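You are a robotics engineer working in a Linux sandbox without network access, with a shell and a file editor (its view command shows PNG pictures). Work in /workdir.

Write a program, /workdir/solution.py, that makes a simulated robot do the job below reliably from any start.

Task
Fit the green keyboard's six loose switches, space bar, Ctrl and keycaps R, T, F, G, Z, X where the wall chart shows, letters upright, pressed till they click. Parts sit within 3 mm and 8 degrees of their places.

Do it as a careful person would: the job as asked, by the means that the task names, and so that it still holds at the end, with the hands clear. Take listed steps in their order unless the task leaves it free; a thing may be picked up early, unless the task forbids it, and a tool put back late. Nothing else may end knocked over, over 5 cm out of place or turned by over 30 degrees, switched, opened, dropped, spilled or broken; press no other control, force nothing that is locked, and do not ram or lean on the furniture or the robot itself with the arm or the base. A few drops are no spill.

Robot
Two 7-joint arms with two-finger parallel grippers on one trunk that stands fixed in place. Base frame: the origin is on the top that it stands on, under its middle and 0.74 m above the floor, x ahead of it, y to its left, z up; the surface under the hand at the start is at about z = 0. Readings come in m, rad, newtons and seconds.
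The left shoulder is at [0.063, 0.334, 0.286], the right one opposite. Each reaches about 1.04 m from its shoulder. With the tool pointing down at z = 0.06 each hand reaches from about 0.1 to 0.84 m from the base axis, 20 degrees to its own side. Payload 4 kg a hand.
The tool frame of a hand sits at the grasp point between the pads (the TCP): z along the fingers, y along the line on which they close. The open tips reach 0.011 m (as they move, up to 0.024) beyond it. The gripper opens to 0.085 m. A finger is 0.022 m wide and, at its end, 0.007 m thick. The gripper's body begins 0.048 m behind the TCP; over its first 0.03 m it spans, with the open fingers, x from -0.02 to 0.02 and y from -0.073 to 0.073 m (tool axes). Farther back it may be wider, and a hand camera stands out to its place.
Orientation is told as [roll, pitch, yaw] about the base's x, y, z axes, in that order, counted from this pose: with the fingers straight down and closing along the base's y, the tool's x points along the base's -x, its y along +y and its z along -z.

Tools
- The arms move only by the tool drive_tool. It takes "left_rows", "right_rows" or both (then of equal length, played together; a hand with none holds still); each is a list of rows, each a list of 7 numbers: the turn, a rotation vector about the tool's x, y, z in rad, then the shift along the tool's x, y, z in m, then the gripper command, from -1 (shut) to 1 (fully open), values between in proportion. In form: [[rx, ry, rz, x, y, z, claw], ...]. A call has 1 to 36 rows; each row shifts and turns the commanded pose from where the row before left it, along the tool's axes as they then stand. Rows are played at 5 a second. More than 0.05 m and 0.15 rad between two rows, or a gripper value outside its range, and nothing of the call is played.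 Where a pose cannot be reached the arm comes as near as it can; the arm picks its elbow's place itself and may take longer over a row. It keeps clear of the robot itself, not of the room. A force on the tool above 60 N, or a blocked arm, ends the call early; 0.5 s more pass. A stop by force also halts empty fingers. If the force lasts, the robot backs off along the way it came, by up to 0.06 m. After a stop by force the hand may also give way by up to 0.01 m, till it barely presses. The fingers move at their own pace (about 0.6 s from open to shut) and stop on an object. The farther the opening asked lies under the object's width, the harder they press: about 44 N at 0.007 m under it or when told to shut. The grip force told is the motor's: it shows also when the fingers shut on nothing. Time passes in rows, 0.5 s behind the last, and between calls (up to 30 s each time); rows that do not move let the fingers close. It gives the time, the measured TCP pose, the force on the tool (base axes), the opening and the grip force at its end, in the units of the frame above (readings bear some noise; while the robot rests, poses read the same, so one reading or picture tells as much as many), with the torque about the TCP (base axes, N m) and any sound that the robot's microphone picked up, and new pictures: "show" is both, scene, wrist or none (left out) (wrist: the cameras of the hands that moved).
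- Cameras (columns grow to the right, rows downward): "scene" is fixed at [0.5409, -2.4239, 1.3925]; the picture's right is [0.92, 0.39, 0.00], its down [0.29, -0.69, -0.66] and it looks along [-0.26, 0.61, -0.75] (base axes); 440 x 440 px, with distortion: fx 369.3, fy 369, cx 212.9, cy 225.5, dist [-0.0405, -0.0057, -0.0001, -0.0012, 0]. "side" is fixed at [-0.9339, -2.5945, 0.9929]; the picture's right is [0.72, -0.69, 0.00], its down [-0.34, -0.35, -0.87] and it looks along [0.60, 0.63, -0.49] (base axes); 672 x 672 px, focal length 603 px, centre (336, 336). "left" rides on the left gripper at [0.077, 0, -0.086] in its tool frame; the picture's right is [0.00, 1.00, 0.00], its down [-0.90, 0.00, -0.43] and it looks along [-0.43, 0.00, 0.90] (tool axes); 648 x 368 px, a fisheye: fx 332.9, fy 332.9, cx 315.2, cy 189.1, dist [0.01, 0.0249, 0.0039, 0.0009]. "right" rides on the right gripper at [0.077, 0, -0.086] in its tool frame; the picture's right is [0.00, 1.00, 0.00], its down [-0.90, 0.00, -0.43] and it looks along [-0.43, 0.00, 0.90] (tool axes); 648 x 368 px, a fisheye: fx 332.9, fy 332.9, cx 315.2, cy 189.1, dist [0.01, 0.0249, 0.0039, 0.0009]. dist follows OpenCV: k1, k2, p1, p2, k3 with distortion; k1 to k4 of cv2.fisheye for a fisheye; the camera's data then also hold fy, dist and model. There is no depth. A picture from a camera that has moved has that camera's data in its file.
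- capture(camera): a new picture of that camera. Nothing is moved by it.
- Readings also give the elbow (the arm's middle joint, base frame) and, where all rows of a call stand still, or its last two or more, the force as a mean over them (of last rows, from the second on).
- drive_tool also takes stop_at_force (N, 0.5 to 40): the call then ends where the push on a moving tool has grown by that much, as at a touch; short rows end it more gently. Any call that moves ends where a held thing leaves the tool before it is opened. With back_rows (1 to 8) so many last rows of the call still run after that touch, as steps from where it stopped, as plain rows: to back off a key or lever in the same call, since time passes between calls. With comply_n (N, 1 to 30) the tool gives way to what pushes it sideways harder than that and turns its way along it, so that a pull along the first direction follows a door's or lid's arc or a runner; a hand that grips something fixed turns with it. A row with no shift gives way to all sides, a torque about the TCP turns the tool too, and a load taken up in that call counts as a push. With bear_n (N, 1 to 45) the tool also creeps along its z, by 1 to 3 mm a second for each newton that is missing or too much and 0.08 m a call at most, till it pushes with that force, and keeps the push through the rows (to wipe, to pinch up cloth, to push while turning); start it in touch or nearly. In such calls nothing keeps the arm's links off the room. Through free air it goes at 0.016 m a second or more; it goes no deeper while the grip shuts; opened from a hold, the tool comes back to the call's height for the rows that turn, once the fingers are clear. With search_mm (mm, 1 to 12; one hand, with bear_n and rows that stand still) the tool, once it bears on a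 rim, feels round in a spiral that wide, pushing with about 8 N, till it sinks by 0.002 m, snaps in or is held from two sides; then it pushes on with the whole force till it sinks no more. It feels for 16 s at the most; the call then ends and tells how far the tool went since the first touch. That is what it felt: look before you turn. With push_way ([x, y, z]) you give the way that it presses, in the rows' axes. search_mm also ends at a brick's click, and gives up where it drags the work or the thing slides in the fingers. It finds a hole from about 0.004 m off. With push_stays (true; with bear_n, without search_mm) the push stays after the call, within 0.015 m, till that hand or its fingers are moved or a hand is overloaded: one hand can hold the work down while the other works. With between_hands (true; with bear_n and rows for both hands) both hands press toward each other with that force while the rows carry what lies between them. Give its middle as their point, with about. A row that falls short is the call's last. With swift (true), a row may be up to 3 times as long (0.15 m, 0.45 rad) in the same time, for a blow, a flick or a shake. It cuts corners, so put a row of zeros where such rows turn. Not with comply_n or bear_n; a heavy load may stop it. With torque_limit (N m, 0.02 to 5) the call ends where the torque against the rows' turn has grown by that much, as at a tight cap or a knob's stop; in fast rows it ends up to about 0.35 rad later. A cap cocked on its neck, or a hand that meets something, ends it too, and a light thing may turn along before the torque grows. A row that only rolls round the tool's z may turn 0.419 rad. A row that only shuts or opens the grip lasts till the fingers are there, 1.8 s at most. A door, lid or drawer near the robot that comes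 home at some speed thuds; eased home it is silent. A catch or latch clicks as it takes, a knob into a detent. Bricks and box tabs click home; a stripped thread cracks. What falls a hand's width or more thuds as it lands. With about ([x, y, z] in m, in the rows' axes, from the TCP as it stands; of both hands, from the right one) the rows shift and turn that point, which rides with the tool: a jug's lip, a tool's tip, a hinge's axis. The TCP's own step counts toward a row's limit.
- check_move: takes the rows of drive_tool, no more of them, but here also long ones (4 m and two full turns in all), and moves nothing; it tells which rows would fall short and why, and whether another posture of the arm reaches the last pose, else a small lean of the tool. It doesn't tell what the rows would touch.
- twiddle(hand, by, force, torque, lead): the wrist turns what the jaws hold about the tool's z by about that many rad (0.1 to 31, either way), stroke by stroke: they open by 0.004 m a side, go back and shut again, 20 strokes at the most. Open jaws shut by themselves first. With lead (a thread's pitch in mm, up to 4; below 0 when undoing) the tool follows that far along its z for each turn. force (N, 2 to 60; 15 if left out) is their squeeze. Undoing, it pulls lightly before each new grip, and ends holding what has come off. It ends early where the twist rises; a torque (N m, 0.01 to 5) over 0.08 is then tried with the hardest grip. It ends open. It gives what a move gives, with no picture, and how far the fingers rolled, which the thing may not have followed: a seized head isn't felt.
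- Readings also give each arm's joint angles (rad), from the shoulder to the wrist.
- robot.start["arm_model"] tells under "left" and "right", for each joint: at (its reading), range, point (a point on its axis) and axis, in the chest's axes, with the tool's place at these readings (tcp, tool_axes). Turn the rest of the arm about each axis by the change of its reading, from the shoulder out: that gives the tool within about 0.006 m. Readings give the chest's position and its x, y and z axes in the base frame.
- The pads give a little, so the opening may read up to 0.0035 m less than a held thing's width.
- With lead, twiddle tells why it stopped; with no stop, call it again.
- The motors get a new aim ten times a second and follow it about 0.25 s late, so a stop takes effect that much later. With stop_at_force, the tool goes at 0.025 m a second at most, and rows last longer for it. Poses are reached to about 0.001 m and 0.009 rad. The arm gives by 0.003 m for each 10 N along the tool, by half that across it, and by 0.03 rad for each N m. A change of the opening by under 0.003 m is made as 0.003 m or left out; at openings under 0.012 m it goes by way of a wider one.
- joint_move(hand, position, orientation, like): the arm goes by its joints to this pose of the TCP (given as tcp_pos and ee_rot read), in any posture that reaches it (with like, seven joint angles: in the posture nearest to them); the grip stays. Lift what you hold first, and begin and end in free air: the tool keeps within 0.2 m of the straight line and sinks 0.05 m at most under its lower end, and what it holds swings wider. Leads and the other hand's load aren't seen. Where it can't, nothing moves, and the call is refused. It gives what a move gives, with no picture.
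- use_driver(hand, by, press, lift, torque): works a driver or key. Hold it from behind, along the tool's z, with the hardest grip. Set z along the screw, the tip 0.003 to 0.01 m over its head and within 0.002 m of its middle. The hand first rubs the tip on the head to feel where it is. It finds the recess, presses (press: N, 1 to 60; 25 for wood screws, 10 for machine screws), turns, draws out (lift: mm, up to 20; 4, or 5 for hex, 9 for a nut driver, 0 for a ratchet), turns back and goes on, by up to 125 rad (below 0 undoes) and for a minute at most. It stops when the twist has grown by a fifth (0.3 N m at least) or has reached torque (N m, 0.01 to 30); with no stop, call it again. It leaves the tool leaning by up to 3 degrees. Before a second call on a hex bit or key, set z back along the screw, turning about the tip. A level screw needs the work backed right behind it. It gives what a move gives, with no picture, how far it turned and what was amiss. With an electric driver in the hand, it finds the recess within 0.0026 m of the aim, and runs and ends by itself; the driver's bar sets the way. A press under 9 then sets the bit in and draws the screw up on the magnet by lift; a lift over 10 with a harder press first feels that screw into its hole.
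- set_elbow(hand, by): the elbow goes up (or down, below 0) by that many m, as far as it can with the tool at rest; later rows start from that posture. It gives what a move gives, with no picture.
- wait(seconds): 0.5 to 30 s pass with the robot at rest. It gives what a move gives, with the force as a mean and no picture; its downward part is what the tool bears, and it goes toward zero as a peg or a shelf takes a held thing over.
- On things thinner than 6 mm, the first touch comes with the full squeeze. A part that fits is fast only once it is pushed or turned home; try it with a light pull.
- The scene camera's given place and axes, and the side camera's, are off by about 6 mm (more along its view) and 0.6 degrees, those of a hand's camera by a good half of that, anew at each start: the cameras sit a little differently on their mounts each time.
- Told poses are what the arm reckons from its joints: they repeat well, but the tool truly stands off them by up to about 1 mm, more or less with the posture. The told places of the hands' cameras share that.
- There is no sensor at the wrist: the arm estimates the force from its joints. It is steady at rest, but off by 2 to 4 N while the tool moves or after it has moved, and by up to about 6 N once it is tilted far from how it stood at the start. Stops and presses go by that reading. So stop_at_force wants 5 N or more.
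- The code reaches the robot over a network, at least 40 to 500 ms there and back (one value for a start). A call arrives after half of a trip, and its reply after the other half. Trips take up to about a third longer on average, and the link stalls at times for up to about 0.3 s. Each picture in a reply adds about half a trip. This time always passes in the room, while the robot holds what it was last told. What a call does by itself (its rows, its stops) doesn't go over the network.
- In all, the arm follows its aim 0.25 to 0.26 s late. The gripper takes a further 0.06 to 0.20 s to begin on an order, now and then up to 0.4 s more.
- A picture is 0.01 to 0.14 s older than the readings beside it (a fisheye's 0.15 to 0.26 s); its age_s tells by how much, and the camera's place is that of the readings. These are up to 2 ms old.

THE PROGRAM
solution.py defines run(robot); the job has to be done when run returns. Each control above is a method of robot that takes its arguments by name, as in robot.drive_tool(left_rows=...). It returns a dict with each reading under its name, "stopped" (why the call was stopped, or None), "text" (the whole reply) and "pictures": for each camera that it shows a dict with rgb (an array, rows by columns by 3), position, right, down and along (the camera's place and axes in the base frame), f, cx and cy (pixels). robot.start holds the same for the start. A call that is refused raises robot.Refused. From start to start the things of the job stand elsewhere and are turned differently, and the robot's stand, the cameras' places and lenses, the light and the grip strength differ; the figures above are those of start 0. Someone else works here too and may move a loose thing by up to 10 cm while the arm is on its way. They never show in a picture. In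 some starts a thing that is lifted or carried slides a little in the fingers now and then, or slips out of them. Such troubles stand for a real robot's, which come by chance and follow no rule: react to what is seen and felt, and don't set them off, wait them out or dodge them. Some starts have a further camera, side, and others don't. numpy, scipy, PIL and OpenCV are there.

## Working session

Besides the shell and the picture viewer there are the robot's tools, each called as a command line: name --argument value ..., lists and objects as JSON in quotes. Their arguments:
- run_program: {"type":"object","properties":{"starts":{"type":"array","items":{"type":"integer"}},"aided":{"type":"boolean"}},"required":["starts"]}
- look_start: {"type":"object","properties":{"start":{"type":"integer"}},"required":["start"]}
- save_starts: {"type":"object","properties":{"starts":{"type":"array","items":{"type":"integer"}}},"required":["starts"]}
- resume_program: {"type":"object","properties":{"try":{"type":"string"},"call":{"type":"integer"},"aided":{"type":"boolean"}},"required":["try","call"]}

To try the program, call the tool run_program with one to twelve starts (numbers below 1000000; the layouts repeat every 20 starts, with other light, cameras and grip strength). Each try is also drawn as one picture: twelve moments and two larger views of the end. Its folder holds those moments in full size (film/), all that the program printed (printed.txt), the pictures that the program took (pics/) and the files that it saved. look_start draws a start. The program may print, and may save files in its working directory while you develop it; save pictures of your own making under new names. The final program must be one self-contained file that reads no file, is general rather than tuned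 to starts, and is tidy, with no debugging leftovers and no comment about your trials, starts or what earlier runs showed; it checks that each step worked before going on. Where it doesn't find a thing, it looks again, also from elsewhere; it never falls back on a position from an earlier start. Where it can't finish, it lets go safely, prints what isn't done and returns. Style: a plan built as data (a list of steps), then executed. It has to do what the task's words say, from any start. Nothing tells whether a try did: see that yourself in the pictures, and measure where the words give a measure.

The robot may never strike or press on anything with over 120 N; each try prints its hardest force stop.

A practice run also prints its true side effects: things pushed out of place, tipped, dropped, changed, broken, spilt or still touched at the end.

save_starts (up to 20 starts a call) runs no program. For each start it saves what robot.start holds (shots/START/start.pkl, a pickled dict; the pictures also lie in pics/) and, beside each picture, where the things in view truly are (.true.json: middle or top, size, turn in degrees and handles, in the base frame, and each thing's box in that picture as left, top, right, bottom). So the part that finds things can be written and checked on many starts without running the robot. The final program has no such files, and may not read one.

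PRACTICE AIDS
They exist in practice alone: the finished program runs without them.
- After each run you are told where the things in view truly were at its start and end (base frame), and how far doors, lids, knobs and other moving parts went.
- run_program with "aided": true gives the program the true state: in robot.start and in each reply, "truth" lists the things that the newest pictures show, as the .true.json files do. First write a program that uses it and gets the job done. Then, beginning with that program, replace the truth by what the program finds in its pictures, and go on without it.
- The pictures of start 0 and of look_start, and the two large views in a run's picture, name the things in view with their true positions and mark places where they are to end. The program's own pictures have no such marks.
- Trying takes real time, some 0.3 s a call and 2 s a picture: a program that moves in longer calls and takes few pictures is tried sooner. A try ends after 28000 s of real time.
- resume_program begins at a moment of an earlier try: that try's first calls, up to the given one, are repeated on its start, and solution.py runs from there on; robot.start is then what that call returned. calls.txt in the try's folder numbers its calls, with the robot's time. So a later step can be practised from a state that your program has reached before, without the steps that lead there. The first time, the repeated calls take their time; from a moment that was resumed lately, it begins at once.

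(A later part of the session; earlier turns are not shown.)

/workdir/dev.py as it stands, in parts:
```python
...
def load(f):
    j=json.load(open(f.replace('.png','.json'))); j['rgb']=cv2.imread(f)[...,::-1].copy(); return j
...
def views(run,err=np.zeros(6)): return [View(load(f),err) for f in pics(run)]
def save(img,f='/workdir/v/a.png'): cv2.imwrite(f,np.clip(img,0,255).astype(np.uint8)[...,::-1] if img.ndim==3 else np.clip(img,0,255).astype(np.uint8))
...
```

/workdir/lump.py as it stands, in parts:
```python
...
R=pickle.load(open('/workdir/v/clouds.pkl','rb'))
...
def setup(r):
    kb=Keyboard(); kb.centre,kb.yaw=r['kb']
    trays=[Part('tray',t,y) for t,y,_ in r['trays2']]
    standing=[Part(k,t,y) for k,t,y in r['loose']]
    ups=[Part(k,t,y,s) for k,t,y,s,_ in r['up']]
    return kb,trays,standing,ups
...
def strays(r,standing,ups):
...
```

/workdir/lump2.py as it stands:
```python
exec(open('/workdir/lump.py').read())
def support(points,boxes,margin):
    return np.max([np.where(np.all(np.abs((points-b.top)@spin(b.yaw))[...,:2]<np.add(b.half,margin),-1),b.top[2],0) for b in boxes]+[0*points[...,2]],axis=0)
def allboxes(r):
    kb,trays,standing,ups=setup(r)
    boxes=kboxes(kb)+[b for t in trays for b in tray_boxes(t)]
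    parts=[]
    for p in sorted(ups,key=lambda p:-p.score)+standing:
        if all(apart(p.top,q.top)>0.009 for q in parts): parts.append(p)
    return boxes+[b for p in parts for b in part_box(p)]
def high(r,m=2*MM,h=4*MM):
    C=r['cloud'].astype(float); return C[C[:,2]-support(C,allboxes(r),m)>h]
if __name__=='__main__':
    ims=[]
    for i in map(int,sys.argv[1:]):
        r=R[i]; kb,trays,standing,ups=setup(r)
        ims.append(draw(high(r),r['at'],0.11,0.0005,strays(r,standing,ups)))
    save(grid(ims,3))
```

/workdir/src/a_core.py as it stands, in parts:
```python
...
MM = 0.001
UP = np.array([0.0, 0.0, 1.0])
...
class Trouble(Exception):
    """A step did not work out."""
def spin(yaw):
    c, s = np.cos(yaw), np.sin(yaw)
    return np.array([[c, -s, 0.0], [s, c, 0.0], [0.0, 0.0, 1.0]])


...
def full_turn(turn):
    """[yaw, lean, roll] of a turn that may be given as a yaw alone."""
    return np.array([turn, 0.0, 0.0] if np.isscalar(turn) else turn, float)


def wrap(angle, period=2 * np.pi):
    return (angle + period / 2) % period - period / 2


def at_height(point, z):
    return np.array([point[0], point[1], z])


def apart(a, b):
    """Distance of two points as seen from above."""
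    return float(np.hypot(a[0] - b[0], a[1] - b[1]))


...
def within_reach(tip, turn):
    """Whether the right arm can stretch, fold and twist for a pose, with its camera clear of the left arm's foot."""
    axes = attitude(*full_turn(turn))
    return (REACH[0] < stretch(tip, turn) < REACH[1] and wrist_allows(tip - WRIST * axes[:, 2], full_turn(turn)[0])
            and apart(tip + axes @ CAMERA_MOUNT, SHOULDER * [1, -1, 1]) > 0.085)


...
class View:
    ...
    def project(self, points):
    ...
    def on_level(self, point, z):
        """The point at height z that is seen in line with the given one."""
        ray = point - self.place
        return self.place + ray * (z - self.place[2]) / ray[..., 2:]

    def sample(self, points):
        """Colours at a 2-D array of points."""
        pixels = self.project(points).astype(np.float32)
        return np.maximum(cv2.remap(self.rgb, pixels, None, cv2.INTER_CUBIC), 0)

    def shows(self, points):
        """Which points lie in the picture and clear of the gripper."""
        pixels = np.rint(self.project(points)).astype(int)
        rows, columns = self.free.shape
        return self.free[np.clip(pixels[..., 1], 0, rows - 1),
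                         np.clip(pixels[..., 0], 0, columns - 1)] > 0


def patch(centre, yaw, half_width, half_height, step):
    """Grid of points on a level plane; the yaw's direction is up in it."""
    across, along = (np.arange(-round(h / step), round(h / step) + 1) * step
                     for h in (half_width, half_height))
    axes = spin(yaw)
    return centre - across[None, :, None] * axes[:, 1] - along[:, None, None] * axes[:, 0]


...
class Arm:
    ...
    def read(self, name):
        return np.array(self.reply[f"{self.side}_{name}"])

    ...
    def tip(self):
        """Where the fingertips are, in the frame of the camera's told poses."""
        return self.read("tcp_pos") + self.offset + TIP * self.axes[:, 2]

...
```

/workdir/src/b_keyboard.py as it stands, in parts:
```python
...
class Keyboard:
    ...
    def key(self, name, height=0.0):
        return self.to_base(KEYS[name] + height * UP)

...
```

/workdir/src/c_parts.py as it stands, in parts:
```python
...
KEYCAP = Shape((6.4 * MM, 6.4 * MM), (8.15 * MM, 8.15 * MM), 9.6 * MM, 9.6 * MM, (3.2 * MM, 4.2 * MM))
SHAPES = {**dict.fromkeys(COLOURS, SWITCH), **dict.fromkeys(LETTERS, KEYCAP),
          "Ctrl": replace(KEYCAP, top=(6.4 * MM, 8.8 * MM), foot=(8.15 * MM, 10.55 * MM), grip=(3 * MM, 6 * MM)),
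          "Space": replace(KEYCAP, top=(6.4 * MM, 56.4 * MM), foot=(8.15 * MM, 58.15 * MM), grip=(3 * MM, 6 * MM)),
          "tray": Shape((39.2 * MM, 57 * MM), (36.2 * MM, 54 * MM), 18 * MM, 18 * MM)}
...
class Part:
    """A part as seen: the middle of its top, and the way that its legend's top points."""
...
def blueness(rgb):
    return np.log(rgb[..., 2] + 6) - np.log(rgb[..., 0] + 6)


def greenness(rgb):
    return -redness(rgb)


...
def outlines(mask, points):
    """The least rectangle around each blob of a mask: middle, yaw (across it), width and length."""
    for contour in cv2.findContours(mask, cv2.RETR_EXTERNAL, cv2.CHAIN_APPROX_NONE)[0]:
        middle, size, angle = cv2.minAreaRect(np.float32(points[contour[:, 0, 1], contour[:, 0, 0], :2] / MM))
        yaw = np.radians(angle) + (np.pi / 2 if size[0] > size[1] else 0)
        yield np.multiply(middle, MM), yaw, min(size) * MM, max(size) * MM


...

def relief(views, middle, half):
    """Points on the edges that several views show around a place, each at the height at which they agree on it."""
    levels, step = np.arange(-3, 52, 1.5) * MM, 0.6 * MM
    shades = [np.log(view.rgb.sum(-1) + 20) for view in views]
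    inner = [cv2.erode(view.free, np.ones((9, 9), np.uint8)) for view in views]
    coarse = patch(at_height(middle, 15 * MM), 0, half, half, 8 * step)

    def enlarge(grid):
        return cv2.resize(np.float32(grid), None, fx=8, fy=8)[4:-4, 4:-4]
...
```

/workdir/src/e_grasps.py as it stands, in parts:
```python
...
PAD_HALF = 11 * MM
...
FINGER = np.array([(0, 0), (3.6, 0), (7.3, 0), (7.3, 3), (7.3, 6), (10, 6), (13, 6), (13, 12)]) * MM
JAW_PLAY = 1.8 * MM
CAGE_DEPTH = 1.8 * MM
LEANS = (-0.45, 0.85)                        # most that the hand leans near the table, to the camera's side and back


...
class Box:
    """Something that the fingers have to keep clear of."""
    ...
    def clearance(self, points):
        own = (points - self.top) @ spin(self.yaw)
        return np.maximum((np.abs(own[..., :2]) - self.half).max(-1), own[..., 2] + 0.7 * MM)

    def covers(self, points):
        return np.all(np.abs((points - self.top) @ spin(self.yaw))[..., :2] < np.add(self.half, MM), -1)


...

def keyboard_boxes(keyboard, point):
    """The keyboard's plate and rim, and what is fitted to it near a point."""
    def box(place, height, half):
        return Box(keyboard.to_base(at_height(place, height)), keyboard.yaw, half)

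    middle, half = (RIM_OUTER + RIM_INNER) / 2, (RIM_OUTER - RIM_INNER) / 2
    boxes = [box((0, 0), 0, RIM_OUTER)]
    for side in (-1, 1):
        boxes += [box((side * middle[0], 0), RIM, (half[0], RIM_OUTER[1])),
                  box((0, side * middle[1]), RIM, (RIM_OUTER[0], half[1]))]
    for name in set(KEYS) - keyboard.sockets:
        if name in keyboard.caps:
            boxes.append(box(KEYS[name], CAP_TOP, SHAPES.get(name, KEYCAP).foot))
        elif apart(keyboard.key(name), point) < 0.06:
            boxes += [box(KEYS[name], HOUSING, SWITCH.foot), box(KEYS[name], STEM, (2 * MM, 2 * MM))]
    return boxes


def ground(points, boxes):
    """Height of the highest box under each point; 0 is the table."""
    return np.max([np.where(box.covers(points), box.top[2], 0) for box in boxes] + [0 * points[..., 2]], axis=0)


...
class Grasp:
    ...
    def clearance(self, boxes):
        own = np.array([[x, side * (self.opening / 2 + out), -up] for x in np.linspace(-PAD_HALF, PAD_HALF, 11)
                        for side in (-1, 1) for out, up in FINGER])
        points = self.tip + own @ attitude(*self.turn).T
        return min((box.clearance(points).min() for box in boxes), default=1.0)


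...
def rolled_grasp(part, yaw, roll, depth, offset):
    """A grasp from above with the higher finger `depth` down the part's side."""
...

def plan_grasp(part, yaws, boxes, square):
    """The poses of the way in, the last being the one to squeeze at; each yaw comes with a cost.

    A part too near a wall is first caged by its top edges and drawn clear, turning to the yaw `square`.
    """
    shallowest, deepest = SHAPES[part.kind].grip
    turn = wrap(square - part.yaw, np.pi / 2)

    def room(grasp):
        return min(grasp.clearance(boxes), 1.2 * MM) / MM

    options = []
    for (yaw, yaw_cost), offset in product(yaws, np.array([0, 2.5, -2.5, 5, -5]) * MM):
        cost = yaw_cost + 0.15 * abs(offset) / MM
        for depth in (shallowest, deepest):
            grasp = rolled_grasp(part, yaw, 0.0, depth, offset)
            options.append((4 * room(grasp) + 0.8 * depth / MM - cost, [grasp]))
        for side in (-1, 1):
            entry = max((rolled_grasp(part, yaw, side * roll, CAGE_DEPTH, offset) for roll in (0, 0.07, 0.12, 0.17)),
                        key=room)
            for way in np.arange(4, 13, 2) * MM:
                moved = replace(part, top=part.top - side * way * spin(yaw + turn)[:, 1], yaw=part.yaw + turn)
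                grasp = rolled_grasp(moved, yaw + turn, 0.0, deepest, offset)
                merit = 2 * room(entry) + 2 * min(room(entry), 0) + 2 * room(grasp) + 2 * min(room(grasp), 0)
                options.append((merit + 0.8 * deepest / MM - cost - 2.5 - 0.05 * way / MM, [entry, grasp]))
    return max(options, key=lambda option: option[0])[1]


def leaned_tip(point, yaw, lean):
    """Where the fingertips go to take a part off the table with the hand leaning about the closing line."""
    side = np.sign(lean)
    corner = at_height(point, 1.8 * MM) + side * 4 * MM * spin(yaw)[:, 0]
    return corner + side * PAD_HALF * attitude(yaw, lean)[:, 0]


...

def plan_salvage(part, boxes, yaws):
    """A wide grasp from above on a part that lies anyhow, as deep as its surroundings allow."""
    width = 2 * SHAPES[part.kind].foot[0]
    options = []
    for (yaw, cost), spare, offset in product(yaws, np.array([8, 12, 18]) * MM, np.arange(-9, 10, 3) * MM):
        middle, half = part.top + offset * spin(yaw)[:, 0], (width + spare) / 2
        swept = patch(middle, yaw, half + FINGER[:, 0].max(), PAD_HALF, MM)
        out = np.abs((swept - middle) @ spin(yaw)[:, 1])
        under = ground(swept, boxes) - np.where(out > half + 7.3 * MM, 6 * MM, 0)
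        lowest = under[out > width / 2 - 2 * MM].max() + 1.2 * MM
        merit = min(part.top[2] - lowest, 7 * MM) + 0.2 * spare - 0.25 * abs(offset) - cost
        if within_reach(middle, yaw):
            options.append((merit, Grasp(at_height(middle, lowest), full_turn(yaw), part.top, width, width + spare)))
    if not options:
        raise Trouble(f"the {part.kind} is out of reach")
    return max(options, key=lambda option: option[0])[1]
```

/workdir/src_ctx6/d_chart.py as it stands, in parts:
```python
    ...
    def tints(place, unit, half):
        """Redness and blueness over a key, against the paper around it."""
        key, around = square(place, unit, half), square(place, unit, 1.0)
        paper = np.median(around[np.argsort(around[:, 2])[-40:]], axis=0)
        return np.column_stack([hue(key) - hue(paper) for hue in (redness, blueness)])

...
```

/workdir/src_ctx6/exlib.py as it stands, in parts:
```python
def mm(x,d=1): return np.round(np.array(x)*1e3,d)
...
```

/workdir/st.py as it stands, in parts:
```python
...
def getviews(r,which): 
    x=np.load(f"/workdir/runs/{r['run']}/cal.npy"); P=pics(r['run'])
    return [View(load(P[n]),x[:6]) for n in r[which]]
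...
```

```bash
cd /workdir && cp -r src src_ctx7
python - <<'E'
p='/workdir/src/c_parts.py'; s=open(p).read()
s=s[:s.index("def relief(")].rstrip()+"\n"
open(p,'w').write(s)

p='/workdir/src/e_grasps.py'; s=open(p).read()
s=s.replace('''    def covers(self, points):
        return np.all(np.abs((points - self.top) @ spin(self.yaw))[..., :2] < np.add(self.half, MM), -1)
''','''    def covers(self, points, margin=MM):
        return np.all(np.abs((points - self.top) @ spin(self.yaw))[..., :2] < np.add(self.half, margin), -1)
''')
s=s.replace('''def keyboard_boxes(keyboard, point):
    """The keyboard's plate and rim, and what is fitted to it near a point."""''','''def keyboard_boxes(keyboard, point, reach=0.06):
    """The keyboard's plate and rim, and what is fitted to it near a point."""''').replace("elif apart(keyboard.key(name), point) < 0.06:","elif apart(keyboard.key(name), point) < reach:")
s=s.replace('''def ground(points, boxes):
    """Height of the highest box under each point; 0 is the table."""
    return np.max([np.where(box.covers(points), box.top[2], 0) for box in boxes] + [0 * points[..., 2]], axis=0)
''','''def ground(points, boxes, margin=MM):
    """Height of the highest box under each point; 0 is the table."""
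    height = np.zeros(points.shape[:-1])
    for box in boxes:
        height = np.maximum(height, box.covers(points, margin) * box.top[2])
    return height
''')
a=s.index("def plan_grasp("); b=s.index("def leaned_tip(")
s=s[:a]+'''def plan_grasp(part, yaws, boxes):
    """The best grasp on an upright part from straight above; each yaw comes with a cost."""
    options = []
    for (yaw, cost), depth, offset in product(yaws, SHAPES[part.kind].grip, np.array([0, 2.5, -2.5, 5, -5]) * MM):
        grasp = rolled_grasp(part, yaw, 0.0, depth, offset)
        room = min(grasp.clearance(boxes), 1.2 * MM)
        options.append((room > ENOUGH_ROOM, (4 * room + 0.8 * depth - 0.15 * abs(offset)) / MM - cost, grasp))
    return max(options, key=lambda option: option[:2])[2]


def plan_drag(part, yaws, boxes, square):
    """Poses that cage a part by its top edges and draw it clear of a wall, turning it to the yaw `square`."""
    def room(grasp, most=1.2 * MM):
        return min(grasp.clearance(boxes), most) / MM

    turn, options = wrap(square - part.yaw, np.pi / 2), []
    for (yaw, cost), side in product(yaws, (-1, 1)):
        fit, roll, offset = max(
            (4 * room(rolled_grasp(part, yaw, roll, CAGE_DEPTH, offset)) - 0.15 * abs(offset) / MM - 3 * abs(roll),
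             roll, offset) for roll in side * np.array([0, 0.07, 0.12, 0.17]) for offset in np.arange(-4, 5) * 2.5 * MM)
        for way in np.arange(4, 15, 2) * MM:
            moved = replace(part, top=part.top - side * way * spin(yaw + turn)[:, 1], yaw=part.yaw + turn)
            poses = [rolled_grasp(part, yaw, roll, CAGE_DEPTH, offset),
                     rolled_grasp(moved, yaw + turn, roll, CAGE_DEPTH, offset)]
            gain = room(rolled_grasp(moved, yaw + turn, 0.0, SHAPES[part.kind].grip[1], 0), 2.2 * MM)
            options.append((fit + room(poses[1]) + 2 * gain - 0.5 * cost - 0.05 * way / MM, poses))
    return max(options, key=lambda option: option[0])[1]


'''+s[b:]
s=s.replace("CAGE_DEPTH = 1.8 * MM\n","CAGE_DEPTH = 1.8 * MM\nENOUGH_ROOM = 0.8 * MM                       # between the fingers and anything else\n")
a=s.index("def plan_salvage(")
s=s[:a]+'''def plan_salvage(lump, boxes, favoured):
    """A wide grasp from above on a part that lies anyhow, as deep as its surroundings allow."""
    options = []
    for askew in np.arange(-5 * np.pi / 2, np.pi, np.pi / 12):
        yaw, width = lump.yaw + askew, 2 * np.abs([np.sin(askew), np.cos(askew)]) @ lump.half
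        if width > 34 * MM or not within_reach(lump.top, yaw):
            continue
        cost = 5 * MM * abs(wrap(askew, np.pi / 2)) + 0.5 * MM * abs(yaw - favoured)
        for spare, offset in product(np.array([6, 10, 16]) * MM, np.arange(-9, 10, 3) * MM):
            middle, half = lump.top + offset * spin(yaw)[:, 0], (width + spare) / 2
            swept = patch(middle, yaw, half + FINGER[:, 0].max(), PAD_HALF, MM)
            out = np.abs((swept - middle) @ spin(yaw)[:, 1])
            under = ground(swept, boxes) - np.where(out > half + 7.3 * MM, 6 * MM, 0)
            lowest = under[out > width / 2 - 2 * MM].max() + 1.2 * MM
            merit = min(lump.top[2] - lowest, 8 * MM) + 0.2 * spare - 0.25 * abs(offset) - cost
            options.append((merit, Grasp(at_height(middle, lowest), full_turn(yaw), lump.top, width, width + spare)))
    if not options:
        raise Trouble("the part lies out of reach")
    return max(options, key=lambda option: option[0])[1]
'''
open(p,'w').write(s)

open('/workdir/src/e_strays.py','w').write('''

# ---------------------------------------------------------------- fallen parts

@dataclass
class Lump(Box):
    """Something of a part's size where nothing should be."""
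    score: float = 1.0


def relief(views, middle, half_width, half_height):
    """Points on the edges that several views show around a place, each at the height at which they agree on it."""
    levels, coarse = np.arange(-3, 52, 1.5) * MM, patch(at_height(middle, 15 * MM), 0, half_width, half_height, 4.8 * MM)
    shades = [np.dstack([np.log(view.rgb.sum(-1) + 20), 1.3 * blueness(cv2.GaussianBlur(view.rgb, (0, 0), 1) + 4)])
              for view in views]
    inner = [cv2.erode(view.free, np.ones((9, 9), np.uint8)) for view in views]

    def enlarge(grid):
        return cv2.resize(np.float32(grid), None, fx=8, fy=8)[4:-4, 4:-4]

    def dot(a, b):
        return cv2.GaussianBlur(np.einsum("ijk,ijk->ij", a, b), (0, 0), 2)

    def slopes(k, points):
        pixels = enlarge(views[k].project(points))
        shade = cv2.GaussianBlur(cv2.remap(shades[k], pixels, None, cv2.INTER_LINEAR), (0, 0), 1)
        return (np.dstack([cv2.Sobel(shade, -1, x, 1 - x, scale=1 / 8) for x in (0, 1)]),
                cv2.remap(inner[k], pixels, None, cv2.INTER_NEAREST))

    cloud = []
    for k, view in enumerate(views):
        own, seen = slopes(k, coarse)
        beside = [j for j, other in enumerate(views) if j != k and apart(other.place, view.place) < 0.085]
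        energy, agreement = dot(own, own) + 3e-4, np.zeros((len(levels), *seen.shape), np.float32)
        for z, total in zip(levels, agreement):
            others = [slopes(j, view.on_level(coarse, z)) for j in beside]
            total += sum(2 * shown * dot(own, other) / (energy + dot(other, other)) for other, shown in others)
            total /= np.maximum(sum(shown for _, shown in others), 2)
        slope = np.linalg.norm(own, axis=-1)
        edge = (seen > 0) & (slope > 0.02) & (slope > 0.85 * ndimage.maximum_filter(slope, 5))
        agreement = agreement[:, edge]
        best, level = agreement.max(0), levels[agreement.argmax(0)]
        rival = np.where(np.abs(levels[:, None] - level) > 7 * MM, agreement, 0).max(0)
        cloud.append(view.on_level(enlarge(coarse)[edge], level[:, None])[(best > 0.64) & (best > rival + 0.06)])
    return np.concatenate(cloud)


def stray_marks(views, points, cloud, boxes, tints):
    """Those cells of a level grid that hold something besides the boxes.

    On the table it is told by its colour, elsewhere by a cloud of points above the boxes.
    """
    shown = np.array([view.shows(points) for view in views])
    colours = np.array([cv2.GaussianBlur(view.sample(points), (0, 0), 1) for view in views])
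    odd = np.maximum(blueness(colours) - tints[0], greenness(colours) - tints[1]) > 0.22
    odd = np.all(odd | ~shown, 0) & (shown.sum(0) >= 2) & (ground(points, boxes, 2 * MM) == 0)
    cells = np.rint((points[0, 0] - cloud[ground(cloud, boxes, 0) > 0])[:, :2] / MM)
    raised = np.histogram2d(*cells.T, [np.arange(size + 1) for size in odd.shape])[0] >= 2
    return (cv2.morphologyEx(np.uint8(odd), cv2.MORPH_OPEN, np.ones((5, 5), np.uint8))
            | cv2.dilate(np.uint8(raised), np.ones((3, 3), np.uint8)))


def find_lumps(views, middle, kind, boxes, tints):
    """What several views show around a place that may be a fallen part of a kind."""
    points = patch(at_height(middle, 7 * MM), 0, 0.11, 0.085, MM)
    cloud = relief(views, middle, 0.11, 0.085)
    cloud = cloud[cloud[:, 2] > ground(cloud, boxes, 3.5 * MM) + 4 * MM]
    marks = stray_marks(views, points, cloud, boxes, tints)
    size = np.array(SHAPES[kind].foot if kind == "Space" else KEYCAP.foot) + 0.5 * MM
    grid = patch(0 * UP, 0, size[1] + 2 * MM, size[1] + 2 * MM, MM)
    yaws = np.radians(np.arange(0, 180, 4) if kind == "Space" else [0])
    windows = [np.float32(Box(0 * UP, yaw, size).covers(grid, 0)) for yaw in yaws]
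    filled = np.array([cv2.filter2D(np.float32(marks), -1, window / window.sum(), borderType=cv2.BORDER_CONSTANT)
                       for window in windows])
    score = cv2.GaussianBlur(filled.max(0), (0, 0), 1.5)
    peaks = score == ndimage.maximum_filter(score, round(2 * size[1] / MM) - 2)
    if kind != "Space":                      # what goes on into the next window is something longer
        score = score - 0.8 * cv2.dilate(score, np.uint8(np.abs(np.hypot(*np.mgrid[-20:21, -20:21]) - 19) < 0.7))
    lumps = []
    for row, column in np.argwhere(peaks & (score > 0.15)):
        window = Box(points[row, column], yaws[filled[:, row, column].argmax()], size)
        blob = cv2.morphologyEx(marks * window.covers(points, 4 * MM), cv2.MORPH_CLOSE, np.ones((15, 15), np.uint8))
        place, yaw, width, length = max(outlines(blob, points), key=lambda rectangle: rectangle[2] * rectangle[3])
        heights = cloud[window.covers(cloud, 2 * MM), 2]
        z = np.percentile(heights, 80) if len(heights) > 30 else ground(window.top, boxes) + KEYCAP.height
        half = np.clip(np.array([width, length]) / 2 - MM, 6 * MM, size + 2 * MM)
        lumps.append(Lump(at_height(place, z), yaw, half, float(score[row, column])))
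    return lumps
''')
E
cat > t4.py <<'E'
exec(open('/workdir/lump2.py').read().split("if __name__")[0])
def work(i):
    r=R[i]; kb,trays,standing,ups=setup(r); V=getviews(r,'hi'); B=allboxes(r); t=time.time()
    S=strays(r,standing,ups); out=[]
    for kind in ['R']+['Space']*(r['kind']=='Space' or i%8==7):
        L=find_lumps(V,r['at']+[0.03,0,0],kind,B,r['tints']); 
        G=[]
        for l in L:
            try: G.append(plan_salvage(l,[b for b in B if apart(b.top,l.top)<0.06+max(b.half)],-1.0) if l.score>0.25 else None)
            except Trouble: G.append(None)
        out.append((kind,L,G))
    return out,S,time.time()-t
if __name__=='__main__':
    from multiprocessing import Pool
    cv2.setNumThreads(1)
    with Pool(2) as p: O=p.map(work,range(len(R)))
    pickle.dump(O,open('v/lumps.pkl','wb')); print(np.mean([o[2] for o in O]))
E
time python t4.py
```

```text
5.010726143013347
real	3m56.306s
user	7m20.680s
sys	0m2.247s
```

```bash
cd /workdir && cat > t5.py <<'E'
exec(open('/workdir/lump2.py').read().split("if __name__")[0])
O=pickle.load(open('v/lumps.pkl','rb'))
rows=[];ims=[];fs=[]
for i,(r,(out,S,_)) in enumerate(zip(R,O)):
    kb,trays,_,_=setup(r)
    for kind,L,G in out:
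        def near(l,t): return apart(l.top,t['centre'])<(0.065 if 'space' in t['name'] else 0.02)
        if kind=='Space':
            print(i,'Space',[(round(l.score,2),mm(l.top-r['at']*[1,1,0],0).tolist(),round(np.degrees(l.yaw)%180),mm(l.half,0).tolist()) for l in sorted(L,key=lambda l:-l.score)[:2]],'truth',[(mm(t['centre']-r['at']*[1,1,0],0).tolist(),(t['yaw']+90)%180) for t in S if 'space' in t['name'] and apart(t['centre'],r['at'])<0.14]); continue
        fs.append(max([l.score for l in L if not any(near(l,t) for t in S)],default=0))
        for t in S:
            c=np.array(t['centre']); d=c-r['at']
            if 'space' in t['name'] or not(-0.032<d[0]<0.085 and abs(d[1])<0.095) or any(u is not t and (near(Part('',c,0),u) or apart(c,u['centre'])<0.03) for u in S): continue
            l,g=max(((l,g) for l,g in zip(L,G) if apart(l.top,c)<0.011),key=lambda x:x[0].score,default=(None,None))
            z='kb' if kb.covers(c) else 'tray' if any(Box(q.top,q.yaw,SHAPES['tray'].top).covers(c) for q in trays) else 'table'
            rows.append((z,l.score if l else 0,apart(l.top,c)*1e3 if l else np.nan,(l.top[2]-g.tip[2])*1e3 if g else np.nan,l.top[2]*1e3 if l else np.nan,c[2]*1e3))
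            if l and len(ims)<48 and i%3!=1:
                v=getviews(r,'hi')[0]; im=gam(v.sample(patch(at_height(c,l.top[2]-0.003),0,0.025,0.025,0.0003)),0.6); n=len(im)//2
                px=lambda p:(int((c[1]-p[1])/0.0003)+n,int((c[0]-p[0])/0.0003)+n)
                def rect(top,yaw,h,col): cv2.polylines(im,[np.int32([px(top+spin(yaw)@[a*h[0],b*h[1],0]) for a,b in((1,1),(1,-1),(-1,-1),(-1,1))])],True,col,1)
                rect(l.top,l.yaw,l.half,(255,0,0))
                if g:
                    for s in(-1,1): rect(g.tip+s*spin(g.turn[0])[:,1]*(g.opening/2+0.00365),g.turn[0],(0.011,0.00365),(0,160,255))
                cv2.putText(im,f"{i} d{rows[-1][3]:.0f} z{rows[-1][4]:.0f}",(2,12),0,0.42,(255,255,0)); ims.append(im)
for z in('kb','tray','table'):
    h=np.array([x[1:] for x in rows if x[0]==z]); print(z,len(h),'score',np.percentile(h[:,0],[5,15,50]),'err',np.nanpercentile(h[:,1],[50,75,90]),'depth',np.sort(h[:,2]).round()[:14],'dz',np.nanpercentile(h[:,3]-h[:,4],[10,50,90]))
print('false',np.percentile(fs,[50,75,90,97]))
save(grid(ims,8))
E
python t5.py | cut -c1-250
```

```text
4 Space [(0.84, [1.0, -2.0, 8.0], 155, [7.0, 55.0])] truth [([1.0, -3.0, 5.0], 152.0)]
7 Space [(0.38, [75.0, -26.0, 15.0], 178, [8.0, 51.0])] truth []
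15 Space [(0.23, [-1.0, 18.0, 18.0], 131, [9.0, 17.0]), (0.15, [108.0, 59.0, 8.0], 0, [6.0, 16.0])] truth []
19 Space [(0.52, [72.0, -26.0, 13.0], 0, [11.0, 42.0])] truth [([4.0, -6.0, 26.0], 22.0)]
23 Space [(0.22, [-25.0, -83.0, 34.0], 36, [10.0, 19.0]), (0.22, [41.0, 12.0, 28.0], 132, [11.0, 27.0])] truth [([-7.0, -121.0, 26.0], 22.0)]
31 Space [(0.17, [5.0, 0.0, 42.0], 90, [7.0, 7.0])] truth []
39 Space [(0.27, [76.0, -9.0, 22.0], 176, [9.0, 50.0])] truth []
43 Space [(0.54, [6.0, -20.0, 28.0], 161, [11.0, 59.0])] truth [([5.0, -20.0, 24.0], 158.0)]
47 Space [(0.25, [44.0, 6.0, 33.0], 171, [10.0, 11.0])] truth []
55 Space [(0.24, [-10.0, -2.0, 34.0], 153, [11.0, 27.0])] truth []
59 Space [(0.87, [-2.0, -3.0, 9.0], 8, [7.0, 56.0])] truth [([-1.0, -3.0, 5.0], 5.0)]
63 Space [(0.32, [78.0, -10.0, 17.0], 176, [6.0, 53.0]), (0.16, [7.0, -3.0, 18.0], 175, [6.0, 25.0])] truth []
68 Space [(0.81, [3.0, -4.0, 9.0], 42, [7.0, 56.0])] truth [([3.0, -4.0, 5.0], 38.0)]
71 Space [(0.35, [70.0, 21.0, 18.0], 173, [6.0, 50.0])] truth []
75 Space [(0.49, [18.0, -23.0, 22.0], 8, [11.0, 57.0])] truth [([15.0, -24.0, 19.0], 2.0)]
79 Space [(0.31, [70.0, 6.0, 18.0], 173, [10.0, 50.0])] truth []
87 Space [(0.24, [-24.0, -6.0, 30.0], 0, [8.0, 10.0])] truth []
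kb 22 score [0.24 0.41 0.54] err [1.2  1.9  4.02] depth [3. 5. 6. 6. 7. 8. 8. 8. 8. 8. 8. 8. 9. 9.] dz [3.5 5.  8. ]
tray 14 score [0.   0.27 0.38] err [2.45 3.28 3.91] depth [-3.  1.  2.  4.  4.  5.  6.  8.  9.  9. 13. 14. nan nan] dz [4.65 6.25 8.85]
table 34 score [0.34 0.36 0.62] err [4.32 5.05 6.81] depth [-4. -4. -4. -4. -3. -0. -0. -0.  2.  8.  8.  8.  9.  9.] dz [4.  5.5 8.2]
false [0.18 0.24 0.33 0.44]
```

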